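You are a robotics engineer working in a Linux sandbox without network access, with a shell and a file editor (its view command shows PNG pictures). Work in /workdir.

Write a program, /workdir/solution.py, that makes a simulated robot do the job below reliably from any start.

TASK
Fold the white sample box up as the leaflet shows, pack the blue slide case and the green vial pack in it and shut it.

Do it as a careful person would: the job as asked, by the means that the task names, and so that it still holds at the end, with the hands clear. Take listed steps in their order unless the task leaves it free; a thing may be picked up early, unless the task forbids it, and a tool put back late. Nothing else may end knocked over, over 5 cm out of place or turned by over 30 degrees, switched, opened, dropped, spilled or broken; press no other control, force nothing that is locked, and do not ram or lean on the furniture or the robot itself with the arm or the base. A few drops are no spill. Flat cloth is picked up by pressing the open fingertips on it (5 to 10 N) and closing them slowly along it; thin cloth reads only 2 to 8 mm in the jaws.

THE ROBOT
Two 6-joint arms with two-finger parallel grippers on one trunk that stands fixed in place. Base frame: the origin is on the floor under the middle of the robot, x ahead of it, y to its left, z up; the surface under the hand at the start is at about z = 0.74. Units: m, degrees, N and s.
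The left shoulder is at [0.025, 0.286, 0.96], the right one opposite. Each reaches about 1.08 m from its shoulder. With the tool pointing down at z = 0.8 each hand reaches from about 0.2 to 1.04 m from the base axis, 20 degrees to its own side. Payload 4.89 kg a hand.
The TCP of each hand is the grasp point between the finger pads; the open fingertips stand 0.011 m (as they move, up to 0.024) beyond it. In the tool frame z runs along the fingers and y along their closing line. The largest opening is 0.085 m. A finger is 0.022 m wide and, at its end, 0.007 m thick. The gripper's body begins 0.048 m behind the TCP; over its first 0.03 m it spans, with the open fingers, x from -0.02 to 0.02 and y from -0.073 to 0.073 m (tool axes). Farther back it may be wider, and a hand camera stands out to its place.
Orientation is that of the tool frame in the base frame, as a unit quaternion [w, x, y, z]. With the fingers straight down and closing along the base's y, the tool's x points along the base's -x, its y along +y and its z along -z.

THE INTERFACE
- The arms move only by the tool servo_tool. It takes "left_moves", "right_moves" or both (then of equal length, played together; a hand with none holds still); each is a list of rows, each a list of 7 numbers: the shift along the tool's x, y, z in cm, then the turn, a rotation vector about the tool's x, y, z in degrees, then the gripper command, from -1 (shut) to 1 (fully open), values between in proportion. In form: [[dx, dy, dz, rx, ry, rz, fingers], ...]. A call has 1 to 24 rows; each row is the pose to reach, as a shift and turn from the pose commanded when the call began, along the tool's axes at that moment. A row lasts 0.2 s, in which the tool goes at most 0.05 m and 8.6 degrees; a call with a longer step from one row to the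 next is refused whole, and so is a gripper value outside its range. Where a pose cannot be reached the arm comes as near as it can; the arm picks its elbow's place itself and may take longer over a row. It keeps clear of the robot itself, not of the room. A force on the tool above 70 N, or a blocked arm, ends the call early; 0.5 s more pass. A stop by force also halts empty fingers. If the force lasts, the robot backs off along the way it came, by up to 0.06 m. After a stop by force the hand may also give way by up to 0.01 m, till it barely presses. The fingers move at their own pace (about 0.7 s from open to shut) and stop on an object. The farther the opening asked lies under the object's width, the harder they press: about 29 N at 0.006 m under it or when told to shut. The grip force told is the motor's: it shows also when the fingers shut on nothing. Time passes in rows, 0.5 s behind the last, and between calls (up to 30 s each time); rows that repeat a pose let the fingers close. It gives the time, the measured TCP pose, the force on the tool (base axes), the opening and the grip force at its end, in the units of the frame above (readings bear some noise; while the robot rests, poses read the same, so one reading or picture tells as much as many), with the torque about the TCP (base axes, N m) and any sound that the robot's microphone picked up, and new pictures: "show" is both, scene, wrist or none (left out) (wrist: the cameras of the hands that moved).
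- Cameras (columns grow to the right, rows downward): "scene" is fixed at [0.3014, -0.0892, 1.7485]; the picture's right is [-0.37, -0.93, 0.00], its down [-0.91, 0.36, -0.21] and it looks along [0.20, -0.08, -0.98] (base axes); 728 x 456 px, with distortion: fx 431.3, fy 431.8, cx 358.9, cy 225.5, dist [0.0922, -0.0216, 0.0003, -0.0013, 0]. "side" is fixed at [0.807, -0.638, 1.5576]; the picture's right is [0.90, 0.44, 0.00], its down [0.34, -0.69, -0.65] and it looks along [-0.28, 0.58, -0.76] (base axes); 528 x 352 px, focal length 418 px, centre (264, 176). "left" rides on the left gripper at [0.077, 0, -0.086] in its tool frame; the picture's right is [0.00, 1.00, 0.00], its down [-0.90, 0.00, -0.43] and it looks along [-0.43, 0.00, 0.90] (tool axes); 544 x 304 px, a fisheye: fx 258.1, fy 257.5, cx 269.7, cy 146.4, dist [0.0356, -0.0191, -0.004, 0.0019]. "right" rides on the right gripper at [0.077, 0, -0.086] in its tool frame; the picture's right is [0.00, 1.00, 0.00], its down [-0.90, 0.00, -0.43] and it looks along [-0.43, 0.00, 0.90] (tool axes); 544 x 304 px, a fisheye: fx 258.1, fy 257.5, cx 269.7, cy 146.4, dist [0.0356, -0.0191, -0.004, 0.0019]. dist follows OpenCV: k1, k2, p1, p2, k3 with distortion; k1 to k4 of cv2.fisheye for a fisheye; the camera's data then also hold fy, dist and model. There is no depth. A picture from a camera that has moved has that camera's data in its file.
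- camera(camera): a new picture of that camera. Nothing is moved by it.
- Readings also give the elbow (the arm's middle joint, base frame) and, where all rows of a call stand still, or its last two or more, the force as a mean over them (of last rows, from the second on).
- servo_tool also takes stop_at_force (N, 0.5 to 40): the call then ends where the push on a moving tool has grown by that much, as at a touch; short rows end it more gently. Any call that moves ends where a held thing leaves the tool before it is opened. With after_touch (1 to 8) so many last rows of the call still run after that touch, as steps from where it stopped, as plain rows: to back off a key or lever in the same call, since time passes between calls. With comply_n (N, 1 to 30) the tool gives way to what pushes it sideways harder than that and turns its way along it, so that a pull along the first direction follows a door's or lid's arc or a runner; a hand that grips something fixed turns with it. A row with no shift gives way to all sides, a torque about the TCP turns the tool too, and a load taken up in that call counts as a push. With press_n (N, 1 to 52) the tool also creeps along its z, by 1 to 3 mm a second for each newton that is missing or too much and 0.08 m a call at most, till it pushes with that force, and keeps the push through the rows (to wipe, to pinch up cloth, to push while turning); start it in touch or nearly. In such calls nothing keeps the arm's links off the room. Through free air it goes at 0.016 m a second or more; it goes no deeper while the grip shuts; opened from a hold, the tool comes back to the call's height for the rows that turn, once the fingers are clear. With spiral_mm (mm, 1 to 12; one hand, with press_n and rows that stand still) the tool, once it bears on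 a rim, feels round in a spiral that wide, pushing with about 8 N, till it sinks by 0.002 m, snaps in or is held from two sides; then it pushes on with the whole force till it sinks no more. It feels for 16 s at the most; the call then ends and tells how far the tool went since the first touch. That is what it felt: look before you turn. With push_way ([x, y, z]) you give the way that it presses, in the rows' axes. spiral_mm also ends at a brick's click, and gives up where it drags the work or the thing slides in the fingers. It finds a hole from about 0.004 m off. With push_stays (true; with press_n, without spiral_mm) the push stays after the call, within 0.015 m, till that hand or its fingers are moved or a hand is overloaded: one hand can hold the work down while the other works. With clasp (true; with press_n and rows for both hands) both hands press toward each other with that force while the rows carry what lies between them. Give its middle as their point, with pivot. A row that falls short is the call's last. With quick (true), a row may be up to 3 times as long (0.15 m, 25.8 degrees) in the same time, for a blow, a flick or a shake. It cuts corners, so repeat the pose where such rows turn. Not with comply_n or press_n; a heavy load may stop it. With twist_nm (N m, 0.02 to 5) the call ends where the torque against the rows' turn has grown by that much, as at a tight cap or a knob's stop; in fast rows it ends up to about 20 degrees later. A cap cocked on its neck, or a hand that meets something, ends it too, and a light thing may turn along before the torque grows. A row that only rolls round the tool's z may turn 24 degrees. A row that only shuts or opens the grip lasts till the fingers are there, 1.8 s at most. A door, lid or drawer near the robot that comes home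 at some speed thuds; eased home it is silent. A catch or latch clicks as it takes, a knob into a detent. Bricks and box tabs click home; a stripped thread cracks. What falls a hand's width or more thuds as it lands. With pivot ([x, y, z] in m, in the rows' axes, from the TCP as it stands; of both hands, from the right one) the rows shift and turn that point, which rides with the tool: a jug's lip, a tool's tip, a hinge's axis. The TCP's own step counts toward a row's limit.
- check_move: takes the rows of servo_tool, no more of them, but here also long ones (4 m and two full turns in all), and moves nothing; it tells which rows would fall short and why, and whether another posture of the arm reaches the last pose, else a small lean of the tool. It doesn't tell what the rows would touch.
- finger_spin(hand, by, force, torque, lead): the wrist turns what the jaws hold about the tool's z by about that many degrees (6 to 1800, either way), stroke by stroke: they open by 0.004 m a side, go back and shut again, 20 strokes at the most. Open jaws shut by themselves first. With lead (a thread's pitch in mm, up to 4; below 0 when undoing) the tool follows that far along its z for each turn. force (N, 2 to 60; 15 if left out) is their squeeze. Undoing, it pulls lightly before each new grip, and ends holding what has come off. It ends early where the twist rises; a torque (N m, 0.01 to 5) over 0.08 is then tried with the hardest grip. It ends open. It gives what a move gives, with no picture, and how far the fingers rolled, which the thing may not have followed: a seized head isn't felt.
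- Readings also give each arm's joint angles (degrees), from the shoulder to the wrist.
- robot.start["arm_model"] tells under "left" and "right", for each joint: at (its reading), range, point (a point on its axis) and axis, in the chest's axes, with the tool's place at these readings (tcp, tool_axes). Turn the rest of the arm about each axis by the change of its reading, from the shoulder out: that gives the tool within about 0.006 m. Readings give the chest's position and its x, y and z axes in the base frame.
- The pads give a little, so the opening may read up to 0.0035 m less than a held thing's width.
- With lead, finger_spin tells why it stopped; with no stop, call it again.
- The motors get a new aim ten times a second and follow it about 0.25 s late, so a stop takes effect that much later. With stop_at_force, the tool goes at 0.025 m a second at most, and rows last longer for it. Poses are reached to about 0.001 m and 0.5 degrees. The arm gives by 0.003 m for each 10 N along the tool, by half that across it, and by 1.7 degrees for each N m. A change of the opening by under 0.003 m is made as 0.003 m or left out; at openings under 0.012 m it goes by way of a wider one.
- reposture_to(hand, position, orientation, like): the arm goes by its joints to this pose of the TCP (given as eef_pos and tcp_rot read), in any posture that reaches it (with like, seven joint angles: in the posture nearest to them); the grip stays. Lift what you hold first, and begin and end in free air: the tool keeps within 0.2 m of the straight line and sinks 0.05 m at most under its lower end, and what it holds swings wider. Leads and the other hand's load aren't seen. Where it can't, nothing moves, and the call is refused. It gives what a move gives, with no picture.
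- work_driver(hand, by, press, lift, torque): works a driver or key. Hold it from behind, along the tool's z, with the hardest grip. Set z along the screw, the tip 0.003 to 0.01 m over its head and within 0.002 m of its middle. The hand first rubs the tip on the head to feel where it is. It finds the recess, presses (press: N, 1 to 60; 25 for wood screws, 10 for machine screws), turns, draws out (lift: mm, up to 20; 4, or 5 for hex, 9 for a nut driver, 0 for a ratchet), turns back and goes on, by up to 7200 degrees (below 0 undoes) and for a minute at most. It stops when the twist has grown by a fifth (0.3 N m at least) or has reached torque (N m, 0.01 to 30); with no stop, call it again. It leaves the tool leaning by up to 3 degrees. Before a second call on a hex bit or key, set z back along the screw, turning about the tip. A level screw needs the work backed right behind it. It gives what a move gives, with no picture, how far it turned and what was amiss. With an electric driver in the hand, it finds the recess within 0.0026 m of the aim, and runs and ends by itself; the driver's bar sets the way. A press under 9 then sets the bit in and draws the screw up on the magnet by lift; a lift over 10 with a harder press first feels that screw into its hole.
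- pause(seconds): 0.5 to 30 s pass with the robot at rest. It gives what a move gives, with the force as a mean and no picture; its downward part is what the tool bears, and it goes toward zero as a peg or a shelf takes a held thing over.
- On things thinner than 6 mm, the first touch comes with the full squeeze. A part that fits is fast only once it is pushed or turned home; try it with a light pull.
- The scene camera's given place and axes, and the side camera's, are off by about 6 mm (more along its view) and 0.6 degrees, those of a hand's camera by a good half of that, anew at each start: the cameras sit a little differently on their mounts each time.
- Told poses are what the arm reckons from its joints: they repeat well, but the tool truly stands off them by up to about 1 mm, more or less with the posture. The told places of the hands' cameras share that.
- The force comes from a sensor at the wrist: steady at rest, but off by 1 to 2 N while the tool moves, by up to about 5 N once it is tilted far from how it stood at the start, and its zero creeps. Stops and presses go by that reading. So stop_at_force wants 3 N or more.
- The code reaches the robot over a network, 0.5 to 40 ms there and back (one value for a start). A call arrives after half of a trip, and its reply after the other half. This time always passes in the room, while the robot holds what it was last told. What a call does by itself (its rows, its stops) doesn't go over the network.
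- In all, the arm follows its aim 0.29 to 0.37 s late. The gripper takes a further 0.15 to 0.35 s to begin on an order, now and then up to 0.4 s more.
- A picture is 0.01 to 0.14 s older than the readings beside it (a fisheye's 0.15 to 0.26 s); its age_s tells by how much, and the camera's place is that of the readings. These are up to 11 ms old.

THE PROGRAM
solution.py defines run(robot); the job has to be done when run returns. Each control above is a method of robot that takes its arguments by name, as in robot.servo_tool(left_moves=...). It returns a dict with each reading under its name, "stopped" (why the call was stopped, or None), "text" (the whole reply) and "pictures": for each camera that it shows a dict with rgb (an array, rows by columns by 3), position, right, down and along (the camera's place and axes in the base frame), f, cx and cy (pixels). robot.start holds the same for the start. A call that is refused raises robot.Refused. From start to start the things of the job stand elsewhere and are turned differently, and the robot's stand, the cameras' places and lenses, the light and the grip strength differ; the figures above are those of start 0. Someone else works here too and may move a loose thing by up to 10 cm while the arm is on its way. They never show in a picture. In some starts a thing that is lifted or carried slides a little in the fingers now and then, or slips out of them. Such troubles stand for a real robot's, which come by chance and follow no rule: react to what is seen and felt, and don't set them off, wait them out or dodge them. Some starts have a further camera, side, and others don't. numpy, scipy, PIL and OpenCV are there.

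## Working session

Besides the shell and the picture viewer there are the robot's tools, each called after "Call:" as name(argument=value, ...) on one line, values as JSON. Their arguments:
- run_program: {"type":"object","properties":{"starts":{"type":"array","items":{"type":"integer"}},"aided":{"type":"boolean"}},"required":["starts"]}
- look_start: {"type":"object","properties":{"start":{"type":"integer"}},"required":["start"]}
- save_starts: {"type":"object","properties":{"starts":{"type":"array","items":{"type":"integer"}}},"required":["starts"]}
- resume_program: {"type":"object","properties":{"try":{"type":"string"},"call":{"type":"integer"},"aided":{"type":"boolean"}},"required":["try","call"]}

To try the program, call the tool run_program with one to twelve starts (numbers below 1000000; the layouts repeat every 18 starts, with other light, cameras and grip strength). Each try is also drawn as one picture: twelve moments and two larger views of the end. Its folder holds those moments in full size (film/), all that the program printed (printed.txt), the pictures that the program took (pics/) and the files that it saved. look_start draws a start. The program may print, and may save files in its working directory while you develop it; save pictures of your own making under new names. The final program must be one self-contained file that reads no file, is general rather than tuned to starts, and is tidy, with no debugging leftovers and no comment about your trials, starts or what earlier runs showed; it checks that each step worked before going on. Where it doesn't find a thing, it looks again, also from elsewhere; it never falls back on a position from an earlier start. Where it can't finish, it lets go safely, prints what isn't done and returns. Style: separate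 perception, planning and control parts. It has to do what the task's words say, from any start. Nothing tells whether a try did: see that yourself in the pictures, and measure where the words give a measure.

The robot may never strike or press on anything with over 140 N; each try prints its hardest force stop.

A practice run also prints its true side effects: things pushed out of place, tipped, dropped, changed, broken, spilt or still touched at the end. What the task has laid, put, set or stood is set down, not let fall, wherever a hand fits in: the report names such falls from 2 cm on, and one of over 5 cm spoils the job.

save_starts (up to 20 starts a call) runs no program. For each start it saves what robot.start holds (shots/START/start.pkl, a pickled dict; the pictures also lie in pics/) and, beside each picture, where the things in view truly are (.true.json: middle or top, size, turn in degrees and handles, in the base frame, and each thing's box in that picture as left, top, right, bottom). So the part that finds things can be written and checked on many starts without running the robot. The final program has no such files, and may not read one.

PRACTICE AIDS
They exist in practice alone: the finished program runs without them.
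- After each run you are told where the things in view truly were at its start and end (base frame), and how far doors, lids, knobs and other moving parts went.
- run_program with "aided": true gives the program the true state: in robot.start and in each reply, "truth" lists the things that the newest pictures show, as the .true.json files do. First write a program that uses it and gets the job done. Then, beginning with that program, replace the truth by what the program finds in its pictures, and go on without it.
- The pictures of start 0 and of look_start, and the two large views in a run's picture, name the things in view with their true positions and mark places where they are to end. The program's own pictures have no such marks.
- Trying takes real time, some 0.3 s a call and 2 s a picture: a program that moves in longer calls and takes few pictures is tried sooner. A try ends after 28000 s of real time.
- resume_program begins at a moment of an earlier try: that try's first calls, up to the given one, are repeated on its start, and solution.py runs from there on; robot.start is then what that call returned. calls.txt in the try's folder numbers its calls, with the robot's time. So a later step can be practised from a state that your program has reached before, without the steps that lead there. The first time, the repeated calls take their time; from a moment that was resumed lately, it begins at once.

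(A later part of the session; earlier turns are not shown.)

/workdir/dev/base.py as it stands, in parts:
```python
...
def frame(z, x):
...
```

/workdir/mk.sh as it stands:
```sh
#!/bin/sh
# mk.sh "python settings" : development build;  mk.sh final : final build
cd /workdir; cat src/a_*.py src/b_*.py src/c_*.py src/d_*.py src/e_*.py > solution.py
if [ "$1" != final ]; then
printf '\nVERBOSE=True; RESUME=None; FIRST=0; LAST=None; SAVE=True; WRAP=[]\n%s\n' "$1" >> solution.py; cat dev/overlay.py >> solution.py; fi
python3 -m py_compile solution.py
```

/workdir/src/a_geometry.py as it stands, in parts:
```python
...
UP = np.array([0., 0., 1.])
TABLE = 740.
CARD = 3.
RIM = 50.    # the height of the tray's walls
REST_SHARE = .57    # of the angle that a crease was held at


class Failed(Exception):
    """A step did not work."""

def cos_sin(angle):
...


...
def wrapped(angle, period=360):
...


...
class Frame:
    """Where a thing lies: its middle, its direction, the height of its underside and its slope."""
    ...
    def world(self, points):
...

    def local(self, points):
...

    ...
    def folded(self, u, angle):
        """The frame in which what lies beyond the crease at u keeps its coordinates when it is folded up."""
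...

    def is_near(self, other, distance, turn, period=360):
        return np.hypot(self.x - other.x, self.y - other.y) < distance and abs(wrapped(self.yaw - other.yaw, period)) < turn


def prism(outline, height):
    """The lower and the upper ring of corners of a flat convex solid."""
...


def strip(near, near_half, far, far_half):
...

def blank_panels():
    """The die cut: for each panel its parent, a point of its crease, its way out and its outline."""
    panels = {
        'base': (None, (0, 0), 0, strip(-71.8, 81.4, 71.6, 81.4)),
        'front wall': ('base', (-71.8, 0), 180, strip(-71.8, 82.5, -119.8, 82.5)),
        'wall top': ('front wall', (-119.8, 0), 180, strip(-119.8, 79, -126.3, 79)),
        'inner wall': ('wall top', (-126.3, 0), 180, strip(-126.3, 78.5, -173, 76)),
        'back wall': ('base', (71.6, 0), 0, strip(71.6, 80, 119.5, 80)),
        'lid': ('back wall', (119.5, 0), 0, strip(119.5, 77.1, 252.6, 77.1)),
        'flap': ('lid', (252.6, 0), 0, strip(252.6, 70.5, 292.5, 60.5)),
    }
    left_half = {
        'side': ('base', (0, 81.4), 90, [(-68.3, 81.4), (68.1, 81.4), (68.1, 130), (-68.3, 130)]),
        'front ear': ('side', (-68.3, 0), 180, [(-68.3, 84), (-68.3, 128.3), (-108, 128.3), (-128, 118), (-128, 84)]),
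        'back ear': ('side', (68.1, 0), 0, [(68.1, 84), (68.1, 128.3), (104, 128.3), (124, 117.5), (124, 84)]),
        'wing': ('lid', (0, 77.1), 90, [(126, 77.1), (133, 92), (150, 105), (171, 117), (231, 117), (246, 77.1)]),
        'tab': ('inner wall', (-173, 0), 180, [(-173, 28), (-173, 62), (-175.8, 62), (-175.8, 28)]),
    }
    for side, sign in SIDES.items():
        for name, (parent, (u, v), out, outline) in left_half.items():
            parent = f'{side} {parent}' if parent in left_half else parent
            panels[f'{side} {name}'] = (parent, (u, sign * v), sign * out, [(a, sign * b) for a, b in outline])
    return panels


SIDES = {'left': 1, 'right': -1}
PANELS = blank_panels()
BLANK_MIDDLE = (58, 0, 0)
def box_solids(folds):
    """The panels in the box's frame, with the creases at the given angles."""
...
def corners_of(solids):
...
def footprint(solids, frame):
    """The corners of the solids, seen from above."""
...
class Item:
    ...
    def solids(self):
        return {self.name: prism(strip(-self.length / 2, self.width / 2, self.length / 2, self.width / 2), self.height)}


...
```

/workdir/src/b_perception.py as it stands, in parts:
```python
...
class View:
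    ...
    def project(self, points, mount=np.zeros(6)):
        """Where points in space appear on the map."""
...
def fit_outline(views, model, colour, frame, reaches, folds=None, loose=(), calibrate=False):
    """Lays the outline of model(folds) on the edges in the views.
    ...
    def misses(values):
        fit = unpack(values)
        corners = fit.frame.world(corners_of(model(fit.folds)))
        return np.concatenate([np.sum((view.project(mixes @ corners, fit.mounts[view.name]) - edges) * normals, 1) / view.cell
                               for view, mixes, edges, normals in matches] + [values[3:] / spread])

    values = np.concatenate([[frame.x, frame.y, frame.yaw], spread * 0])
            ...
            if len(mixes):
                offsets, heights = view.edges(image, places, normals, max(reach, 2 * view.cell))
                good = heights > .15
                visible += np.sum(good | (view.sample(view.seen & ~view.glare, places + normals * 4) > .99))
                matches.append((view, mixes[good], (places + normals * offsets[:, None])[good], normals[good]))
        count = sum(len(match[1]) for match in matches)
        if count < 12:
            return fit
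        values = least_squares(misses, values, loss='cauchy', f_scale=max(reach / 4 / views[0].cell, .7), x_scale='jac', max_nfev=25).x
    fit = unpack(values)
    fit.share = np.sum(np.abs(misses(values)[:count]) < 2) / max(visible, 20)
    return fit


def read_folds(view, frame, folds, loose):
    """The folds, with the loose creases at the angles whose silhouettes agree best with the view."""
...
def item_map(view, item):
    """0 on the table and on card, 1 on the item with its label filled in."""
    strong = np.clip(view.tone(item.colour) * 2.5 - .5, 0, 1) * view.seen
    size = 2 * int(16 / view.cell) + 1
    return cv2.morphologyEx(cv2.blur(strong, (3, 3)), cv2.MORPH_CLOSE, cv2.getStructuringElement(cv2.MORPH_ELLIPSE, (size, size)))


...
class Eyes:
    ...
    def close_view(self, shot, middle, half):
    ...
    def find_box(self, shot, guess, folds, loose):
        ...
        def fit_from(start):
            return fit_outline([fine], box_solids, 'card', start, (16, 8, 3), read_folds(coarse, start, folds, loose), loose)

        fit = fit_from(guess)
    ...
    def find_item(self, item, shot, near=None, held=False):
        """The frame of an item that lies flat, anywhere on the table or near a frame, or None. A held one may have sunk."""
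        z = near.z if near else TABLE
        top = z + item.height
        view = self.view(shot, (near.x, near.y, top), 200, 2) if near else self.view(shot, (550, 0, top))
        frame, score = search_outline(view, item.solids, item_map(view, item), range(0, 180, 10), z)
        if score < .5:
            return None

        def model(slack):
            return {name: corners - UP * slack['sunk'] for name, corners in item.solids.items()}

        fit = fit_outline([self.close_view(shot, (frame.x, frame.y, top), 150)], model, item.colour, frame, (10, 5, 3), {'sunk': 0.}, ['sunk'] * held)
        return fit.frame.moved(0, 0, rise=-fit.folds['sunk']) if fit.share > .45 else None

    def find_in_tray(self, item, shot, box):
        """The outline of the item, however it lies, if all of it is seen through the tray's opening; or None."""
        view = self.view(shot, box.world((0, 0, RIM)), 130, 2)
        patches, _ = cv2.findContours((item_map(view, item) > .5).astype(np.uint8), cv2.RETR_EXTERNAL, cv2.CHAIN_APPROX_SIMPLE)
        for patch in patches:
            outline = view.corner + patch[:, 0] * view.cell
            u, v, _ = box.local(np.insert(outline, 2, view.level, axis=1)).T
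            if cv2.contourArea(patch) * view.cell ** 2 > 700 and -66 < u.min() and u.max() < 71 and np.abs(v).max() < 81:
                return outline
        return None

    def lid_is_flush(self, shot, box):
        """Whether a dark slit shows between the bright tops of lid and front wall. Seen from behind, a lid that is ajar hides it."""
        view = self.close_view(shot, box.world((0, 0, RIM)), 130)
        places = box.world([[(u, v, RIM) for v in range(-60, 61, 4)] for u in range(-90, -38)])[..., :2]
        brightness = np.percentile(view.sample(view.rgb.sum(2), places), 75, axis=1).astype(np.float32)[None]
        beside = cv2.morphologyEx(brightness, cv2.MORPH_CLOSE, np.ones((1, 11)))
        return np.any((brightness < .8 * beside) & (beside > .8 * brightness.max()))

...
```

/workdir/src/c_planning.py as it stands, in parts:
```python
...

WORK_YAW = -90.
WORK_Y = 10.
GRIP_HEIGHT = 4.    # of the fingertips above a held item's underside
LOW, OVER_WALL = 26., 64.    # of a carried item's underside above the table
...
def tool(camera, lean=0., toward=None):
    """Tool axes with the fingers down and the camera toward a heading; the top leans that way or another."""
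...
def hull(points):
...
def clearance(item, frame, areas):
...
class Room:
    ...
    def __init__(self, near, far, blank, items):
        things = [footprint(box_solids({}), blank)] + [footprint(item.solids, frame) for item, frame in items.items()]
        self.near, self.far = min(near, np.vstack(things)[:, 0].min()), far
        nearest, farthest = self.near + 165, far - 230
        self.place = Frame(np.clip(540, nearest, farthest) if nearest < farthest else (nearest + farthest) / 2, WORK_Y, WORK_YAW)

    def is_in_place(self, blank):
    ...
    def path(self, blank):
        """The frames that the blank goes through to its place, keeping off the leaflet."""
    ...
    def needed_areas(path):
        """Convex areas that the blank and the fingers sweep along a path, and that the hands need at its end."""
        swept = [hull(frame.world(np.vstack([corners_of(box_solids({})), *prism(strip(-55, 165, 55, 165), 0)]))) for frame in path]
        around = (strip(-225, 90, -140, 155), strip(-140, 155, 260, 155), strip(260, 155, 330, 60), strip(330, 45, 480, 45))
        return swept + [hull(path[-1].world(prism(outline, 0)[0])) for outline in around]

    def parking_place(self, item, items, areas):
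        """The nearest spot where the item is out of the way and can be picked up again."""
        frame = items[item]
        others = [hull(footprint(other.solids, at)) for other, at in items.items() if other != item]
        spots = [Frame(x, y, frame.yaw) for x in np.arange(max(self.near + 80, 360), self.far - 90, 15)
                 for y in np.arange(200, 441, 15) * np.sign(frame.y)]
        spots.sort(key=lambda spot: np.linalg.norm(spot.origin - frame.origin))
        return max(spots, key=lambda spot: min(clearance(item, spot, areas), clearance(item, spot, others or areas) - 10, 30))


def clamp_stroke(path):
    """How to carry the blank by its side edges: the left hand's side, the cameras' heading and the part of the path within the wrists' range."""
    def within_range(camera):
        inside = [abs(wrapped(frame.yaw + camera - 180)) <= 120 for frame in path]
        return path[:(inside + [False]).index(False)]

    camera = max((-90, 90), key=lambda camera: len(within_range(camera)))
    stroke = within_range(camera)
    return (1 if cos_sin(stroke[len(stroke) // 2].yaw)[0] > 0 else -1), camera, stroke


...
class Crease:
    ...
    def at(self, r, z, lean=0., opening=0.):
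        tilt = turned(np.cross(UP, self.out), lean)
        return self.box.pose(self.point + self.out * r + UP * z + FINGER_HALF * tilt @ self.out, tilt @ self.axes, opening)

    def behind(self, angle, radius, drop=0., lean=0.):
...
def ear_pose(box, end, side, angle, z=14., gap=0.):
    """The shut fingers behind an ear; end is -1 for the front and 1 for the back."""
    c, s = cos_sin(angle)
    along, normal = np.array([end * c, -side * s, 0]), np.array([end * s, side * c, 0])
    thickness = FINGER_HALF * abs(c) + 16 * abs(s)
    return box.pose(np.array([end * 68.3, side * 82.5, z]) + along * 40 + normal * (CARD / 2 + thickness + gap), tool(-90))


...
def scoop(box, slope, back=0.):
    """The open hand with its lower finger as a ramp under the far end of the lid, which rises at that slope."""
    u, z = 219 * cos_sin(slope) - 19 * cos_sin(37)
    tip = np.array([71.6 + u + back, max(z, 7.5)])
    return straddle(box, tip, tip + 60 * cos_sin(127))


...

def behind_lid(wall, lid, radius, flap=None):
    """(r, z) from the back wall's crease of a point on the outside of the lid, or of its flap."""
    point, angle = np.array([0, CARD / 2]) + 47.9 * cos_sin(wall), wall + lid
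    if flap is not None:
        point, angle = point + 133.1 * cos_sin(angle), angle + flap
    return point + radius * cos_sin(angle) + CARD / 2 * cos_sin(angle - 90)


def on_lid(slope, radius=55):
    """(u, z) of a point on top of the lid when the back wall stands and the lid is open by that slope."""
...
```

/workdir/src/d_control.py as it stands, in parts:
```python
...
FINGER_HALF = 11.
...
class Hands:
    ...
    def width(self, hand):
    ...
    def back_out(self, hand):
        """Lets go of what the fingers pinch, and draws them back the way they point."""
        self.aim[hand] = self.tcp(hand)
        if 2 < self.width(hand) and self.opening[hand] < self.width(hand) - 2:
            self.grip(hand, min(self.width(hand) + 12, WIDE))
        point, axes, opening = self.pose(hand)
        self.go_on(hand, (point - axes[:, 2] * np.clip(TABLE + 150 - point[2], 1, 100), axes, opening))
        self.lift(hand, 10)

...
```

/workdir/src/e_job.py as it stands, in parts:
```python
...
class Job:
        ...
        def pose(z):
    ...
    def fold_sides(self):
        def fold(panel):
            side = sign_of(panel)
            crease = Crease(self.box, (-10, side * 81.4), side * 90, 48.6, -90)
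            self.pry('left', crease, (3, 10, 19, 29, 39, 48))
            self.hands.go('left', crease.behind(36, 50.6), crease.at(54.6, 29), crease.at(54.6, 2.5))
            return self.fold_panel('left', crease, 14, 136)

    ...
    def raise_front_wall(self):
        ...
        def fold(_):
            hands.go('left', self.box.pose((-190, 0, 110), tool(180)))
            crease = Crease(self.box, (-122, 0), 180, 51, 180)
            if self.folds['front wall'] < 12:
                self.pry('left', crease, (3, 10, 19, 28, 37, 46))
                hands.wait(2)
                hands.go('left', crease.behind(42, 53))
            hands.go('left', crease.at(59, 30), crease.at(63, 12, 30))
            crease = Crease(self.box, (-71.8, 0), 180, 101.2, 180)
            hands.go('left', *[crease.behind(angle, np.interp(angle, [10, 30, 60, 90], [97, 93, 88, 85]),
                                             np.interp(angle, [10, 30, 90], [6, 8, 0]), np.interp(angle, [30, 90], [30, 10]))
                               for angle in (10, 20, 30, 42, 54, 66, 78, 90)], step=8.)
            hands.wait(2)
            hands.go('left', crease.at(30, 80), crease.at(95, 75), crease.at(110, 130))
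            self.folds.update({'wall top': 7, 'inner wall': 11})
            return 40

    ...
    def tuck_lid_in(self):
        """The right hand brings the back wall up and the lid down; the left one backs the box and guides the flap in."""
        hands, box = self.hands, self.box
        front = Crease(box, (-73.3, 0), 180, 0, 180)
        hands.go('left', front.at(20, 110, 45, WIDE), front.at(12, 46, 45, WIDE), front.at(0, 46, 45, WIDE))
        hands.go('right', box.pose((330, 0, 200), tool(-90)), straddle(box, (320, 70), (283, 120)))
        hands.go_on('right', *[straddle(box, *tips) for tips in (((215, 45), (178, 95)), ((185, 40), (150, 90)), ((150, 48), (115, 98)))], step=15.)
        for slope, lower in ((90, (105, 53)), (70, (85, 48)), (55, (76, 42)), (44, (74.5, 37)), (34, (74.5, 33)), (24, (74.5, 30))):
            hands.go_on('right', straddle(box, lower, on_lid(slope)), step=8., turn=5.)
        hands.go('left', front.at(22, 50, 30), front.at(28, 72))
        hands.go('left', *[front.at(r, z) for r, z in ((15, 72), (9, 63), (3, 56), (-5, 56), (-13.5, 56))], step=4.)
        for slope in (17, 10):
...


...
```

```bash
cd /workdir && cp -r src bak/src_order78_a && python3 - <<'EOF'
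def edit(p, *pairs):
    s=open(p).read()
    for a,b in pairs:
        assert a in s, (p,a)
        s=s.replace(a,b)
    open(p,'w').write(s)

edit('src/a_geometry.py',
("REST_SHARE = .57    # of the angle that a crease was held at\n",
 "REST_SHARE = .57    # of the angle that a crease was held at\nFRONT_U, BACK_U, LID_U, FLAP_U = -71.8, 71.6, 119.5, 252.6    # the creases across the blank\nSIDE_V, WING_V = 81.4, 77.1    # and those along it\nSIDES = {'left': 1, 'right': -1}\n"),
("SIDES = {'left': 1, 'right': -1}\nPANELS","PANELS"),
("        return np.hypot(self.x - other.x, self.y - other.y) < distance and abs(wrapped(self.yaw - other.yaw, period)) < turn\n",
 "        gap = np.hypot(self.x - other.x, self.y - other.y)\n        return gap < distance and abs(wrapped(self.yaw - other.yaw, period)) < turn\n"),
("strip(-71.8, 81.4, 71.6, 81.4)","strip(FRONT_U, SIDE_V, BACK_U, SIDE_V)"),
("(-71.8, 0), 180, strip(-71.8, 82.5","(FRONT_U, 0), 180, strip(FRONT_U, 82.5"),
("(71.6, 0), 0, strip(71.6, 80, 119.5, 80)","(BACK_U, 0), 0, strip(BACK_U, 80, LID_U, 80)"),
("(119.5, 0), 0, strip(119.5, 77.1, 252.6, 77.1)","(LID_U, 0), 0, strip(LID_U, WING_V, FLAP_U, WING_V)"),
("(252.6, 0), 0, strip(252.6, 70.5","(FLAP_U, 0), 0, strip(FLAP_U, 70.5"),
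("(0, 81.4), 90, [(-68.3, 81.4), (68.1, 81.4),","(0, SIDE_V), 90, [(-68.3, SIDE_V), (68.1, SIDE_V),"),
("(0, 77.1), 90, [(126, 77.1), (133, 92), (150, 105), (171, 117), (231, 117), (246, 77.1)]","(0, WING_V), 90, [(126, WING_V), (133, 92), (150, 105), (171, 117), (231, 117), (246, WING_V)]"),
("        return {self.name: prism(strip(-self.length / 2, self.width / 2, self.length / 2, self.width / 2), self.height)}\n",
 "        outline = strip(-self.length / 2, self.width / 2, self.length / 2, self.width / 2)\n        return {self.name: prism(outline, self.height)}\n"),
)
edit('src/b_perception.py',
("""        return np.concatenate([np.sum((view.project(mixes @ corners, fit.mounts[view.name]) - edges) * normals, 1) / view.cell
                               for view, mixes, edges, normals in matches] + [values[3:] / spread])
""","""        gaps = [np.sum((view.project(mixes @ corners, fit.mounts[view.name]) - edges) * normals, 1) / view.cell
                for view, mixes, edges, normals in matches]
        return np.concatenate([*gaps, values[3:] / spread])
"""),
("        values = least_squares(misses, values, loss='cauchy', f_scale=max(reach / 4 / views[0].cell, .7), x_scale='jac', max_nfev=25).x\n",
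 "        scale = max(reach / 4 / views[0].cell, .7)\n        values = least_squares(misses, values, loss='cauchy', f_scale=scale, x_scale='jac', max_nfev=25).x\n"),
("    return cv2.morphologyEx(cv2.blur(strong, (3, 3)), cv2.MORPH_CLOSE, cv2.getStructuringElement(cv2.MORPH_ELLIPSE, (size, size)))\n",
 "    disc = cv2.getStructuringElement(cv2.MORPH_ELLIPSE, (size, size))\n    return cv2.morphologyEx(cv2.blur(strong, (3, 3)), cv2.MORPH_CLOSE, disc)\n"),
("            return fit_outline([fine], box_solids, 'card', start, (16, 8, 3), read_folds(coarse, start, folds, loose), loose)\n",
 "            rough = read_folds(coarse, start, folds, loose)\n            return fit_outline([fine], box_solids, 'card', start, (16, 8, 3), rough, loose)\n"),
('''"""The frame of an item that lies flat, anywhere on the table or near a frame, or None. A held one may have sunk."""''',
 '''"""The frame of an item that lies flat, anywhere or near a frame, or None. A held one may have sunk."""'''),
("        fit = fit_outline([self.close_view(shot, (frame.x, frame.y, top), 150)], model, item.colour, frame, (10, 5, 3), {'sunk': 0.}, ['sunk'] * held)\n",
 "        fine = self.close_view(shot, (frame.x, frame.y, top), 150)\n        fit = fit_outline([fine], model, item.colour, frame, (10, 5, 3), {'sunk': 0.}, ['sunk'] if held else [])\n"),
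("        patches, _ = cv2.findContours((item_map(view, item) > .5).astype(np.uint8), cv2.RETR_EXTERNAL, cv2.CHAIN_APPROX_SIMPLE)\n        for patch in patches:\n",
 "        mask = (item_map(view, item) > .5).astype(np.uint8)\n        for patch in cv2.findContours(mask, cv2.RETR_EXTERNAL, cv2.CHAIN_APPROX_SIMPLE)[0]:\n"),
("            if cv2.contourArea(patch) * view.cell ** 2 > 700 and -66 < u.min() and u.max() < 71 and np.abs(v).max() < 81:\n",
 "            within_rim = -66 < u.min() and u.max() < BACK_U and np.abs(v).max() < SIDE_V\n            if within_rim and cv2.contourArea(patch) * view.cell ** 2 > 700:\n"),
('''"""Whether a dark slit shows between the bright tops of lid and front wall. Seen from behind, a lid that is ajar hides it."""''',
 '''"""Whether a dark slit shows between the bright tops of lid and front wall; a lid that is ajar hides it."""'''),
)
edit('src/c_planning.py',
("""        things = [footprint(box_solids({}), blank)] + [footprint(item.solids, frame) for item, frame in items.items()]
""","""        things = [footprint(box_solids({}), blank), *(footprint(item.solids, frame) for item, frame in items.items())]
"""),
("        self.place = Frame(np.clip(540, nearest, farthest) if nearest < farthest else (nearest + farthest) / 2, WORK_Y, WORK_YAW)\n",
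 "        x = np.clip(WORK_X, nearest, farthest) if nearest < farthest else (nearest + farthest) / 2\n        self.place = Frame(x, WORK_Y, WORK_YAW)\n"),
("WORK_YAW = -90.\nWORK_Y = 10.\n","WORK_X, WORK_Y, WORK_YAW = 540., 10., -90.    # where both hands reach all round the blank\n"),
("""        swept = [hull(frame.world(np.vstack([corners_of(box_solids({})), *prism(strip(-55, 165, 55, 165), 0)]))) for frame in path]
        around = (strip(-225, 90, -140, 155), strip(-140, 155, 260, 155), strip(260, 155, 330, 60), strip(330, 45, 480, 45))
        return swept + [hull(path[-1].world(prism(outline, 0)[0])) for outline in around]
""","""        clamped = np.vstack([corners_of(box_solids({})), *prism(strip(-55, 165, 55, 165), 0)])
        around = (strip(-225, 90, -140, 155), strip(-140, 155, 260, 155),
                  strip(260, 155, 330, 60), strip(330, 45, 480, 45))
        swept = [hull(frame.world(clamped)) for frame in path]
        return swept + [hull(path[-1].world(prism(outline, 0)[0])) for outline in around]
"""),
("        return max(spots, key=lambda spot: min(clearance(item, spot, areas), clearance(item, spot, others or areas) - 10, 30))\n",
 "\n        def margin(spot):\n            return min(clearance(item, spot, areas), clearance(item, spot, others or areas) - 10, 30)\n\n        return max(spots, key=margin)\n"),
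('''    """How to carry the blank by its side edges: the left hand's side, the cameras' heading and the part of the path within the wrists' range."""
''','''    """How to slide the blank by its side edges.

    Returns the left hand's side, the cameras' heading and the part of the path that is within the wrists' range.
    """
'''),
("        return self.box.pose(self.point + self.out * r + UP * z + FINGER_HALF * tilt @ self.out, tilt @ self.axes, opening)\n",
 "        corner = self.point + self.out * r + UP * z\n        return self.box.pose(corner + FINGER_HALF * tilt @ self.out, tilt @ self.axes, opening)\n"),
("    return box.pose(np.array([end * 68.3, side * 82.5, z]) + along * 40 + normal * (CARD / 2 + thickness + gap), tool(-90))\n",
 "    crease = np.array([end * 68.3, side * 82.5, z])\n    return box.pose(crease + along * 40 + normal * (CARD / 2 + thickness + gap), tool(-90))\n"),
("[71.6 + u + back,","[BACK_U + u + back,"),
)
s=open('src/c_planning.py').read()
a=s.index('def behind_lid')
s=s[:a]+'''def on_lid(box, slope):
    """(u, z) of a point on top of the lid when the back wall stands and the lid is open by that slope."""
    lid = box.folded(BACK_U, 90).folded(LID_U, 90 - slope)
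    return box.local(lid.world((LID_U + 55, 0, 0)))[::2]
'''
open('src/c_planning.py','w').write(s)
edit('src/d_control.py',
("        if 2 < self.width(hand) and self.opening[hand] < self.width(hand) - 2:\n","        if self.opening[hand] < max(self.width(hand) - 2, 1):\n"),
("np.clip(TABLE + 150 - point[2], 1, 100)","np.clip(TABLE + 235 - point[2], 1, 100)"),
)
edit('src/e_job.py',
("71.6","BACK_U"),("119.5","LID_U"),("252.6","FLAP_U"),("(-71.8, 0)","(FRONT_U, 0)"),("side * 81.4","side * SIDE_V"),("* 77.1","* WING_V"),("on_lid(slope)","on_lid(box, slope)"),
)
EOF
./mk.sh final; awk 'length>120 {print FILENAME":"FNR": "$0}' src/*.py; python3 - <<'EOF'
import sys; sys.path.insert(0,'/workdir')
from solution import *
b=Frame(540,10,-90)
def behind_lid(wall, lid, radius):
    point, angle = np.array([0, CARD / 2]) + 47.9 * cos_sin(wall), wall + lid
    return point + radius * cos_sin(angle) + CARD / 2 * cos_sin(angle - 90)
for s in (90,55,10): print(on_lid(b,s), behind_lid(90,90-s,55)+(71.3,0))
EOF
```

```text
src/e_job.py:76:             shots = [self.shot_from(hand, (np.array([x, side * y, TABLE + 320]), tool(180), 0.)) for x, y in ((400, 330), (540, 330), (500, 60))]
src/e_job.py:88:         """Finds the box and the wanted items; returns the items' frames. Once folded, the box looks alike from all sides."""
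src/e_job.py:91:         self.box = self.search('box', partial(self.eyes.search_box, folds=self.folds, loose=self.loose, yaws=yaws), shots).frame
src/e_job.py:155:             return {hand: [frame.pose((0, left_side * side * (130 + FINGER_HALF + gap), z), tool(camera), WIDE) for frame in frames]
src/e_job.py:289:         """Folds a panel past its angle and holds it there, since the card springs back. A lean gets the fingers under it."""
src/e_job.py:335:                                              np.interp(angle, [10, 30, 90], [6, 8, 0]), np.interp(angle, [30, 90], [30, 10]))
src/e_job.py:358:         """The right hand holds a side upright while the left one turns the inner wall in and pinches it to the front wall.
src/e_job.py:365:         hands.go_on('right', *[box.pose((20, v, 16), axes, opening) for v, opening in ((-85, 30), (-81.4, 12), (-81.4, 0))], step=1.5, rest=1)
src/e_job.py:367:         approach = [((-215, 120), (-182, 155)), ((-215, 50), (-182, 85)), ((-205, 22), (-172, 57)), ((-153, 27), (-120, 62)),
src/e_job.py:370:                 ((-74.5, 17), (-40, 36)), ((-74, 17), (-42, 24)), ((-76, 16), (-45, 12)), ((-75, 16), (-53, 14)), ((-74, 16), (-60, 16))]
src/e_job.py:395:         """The right hand gets a finger under the lid's far end, pinches it, draws the lid taut and swings it upright."""
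src/e_job.py:504:         """The right hand brings the back wall up and the lid down; the left one backs the box and guides the flap in."""
src/e_job.py:509:         hands.go_on('right', *[straddle(box, *tips) for tips in (((215, 45), (178, 95)), ((185, 40), (150, 90)), ((150, 48), (115, 98)))], step=15.)
src/e_job.py:510:         for slope, lower in ((90, (105, 53)), (70, (85, 48)), (55, (76, 42)), (44, (74.5, 37)), (34, (74.5, 33)), (24, (74.5, 30))):
src/e_job.py:525:     """Does a step; after a mishap it lets go, looks round and begins the step again. Returns the last trouble, or None."""
[ 73.1 104.4] [ 72.8 104.4]
[41.28202407 95.31372709] [40.98202407 95.31372709]
[17.69604585 60.4278614 ] [17.39604585 60.4278614 ]
```

```bash
cd /workdir; wc -l src/*.py; cat mk.sh; awk 'length>120 {print FILENAME": "FNR}' src/*.py
```

```text
  163 src/a_geometry.py
  323 src/b_perception.py
  193 src/c_planning.py
  155 src/d_control.py
  549 src/e_job.py
 1383 total
#!/bin/sh
# mk.sh "python settings" : development build;  mk.sh final : final build
cd /workdir; cat src/a_*.py src/b_*.py src/c_*.py src/d_*.py src/e_*.py > solution.py
if [ "$1" != final ]; then
printf '\nVERBOSE=True; RESUME=None; FIRST=0; LAST=None; SAVE=True; WRAP=[]\n%s\n' "$1" >> solution.py; cat dev/overlay.py >> solution.py; fi
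python3 -m py_compile solution.py
src/e_job.py: 76
src/e_job.py: 88
src/e_job.py: 91
src/e_job.py: 155
src/e_job.py: 289
src/e_job.py: 335
src/e_job.py: 358
src/e_job.py: 365
src/e_job.py: 367
src/e_job.py: 370
src/e_job.py: 395
src/e_job.py: 504
src/e_job.py: 509
src/e_job.py: 510
src/e_job.py: 525
```

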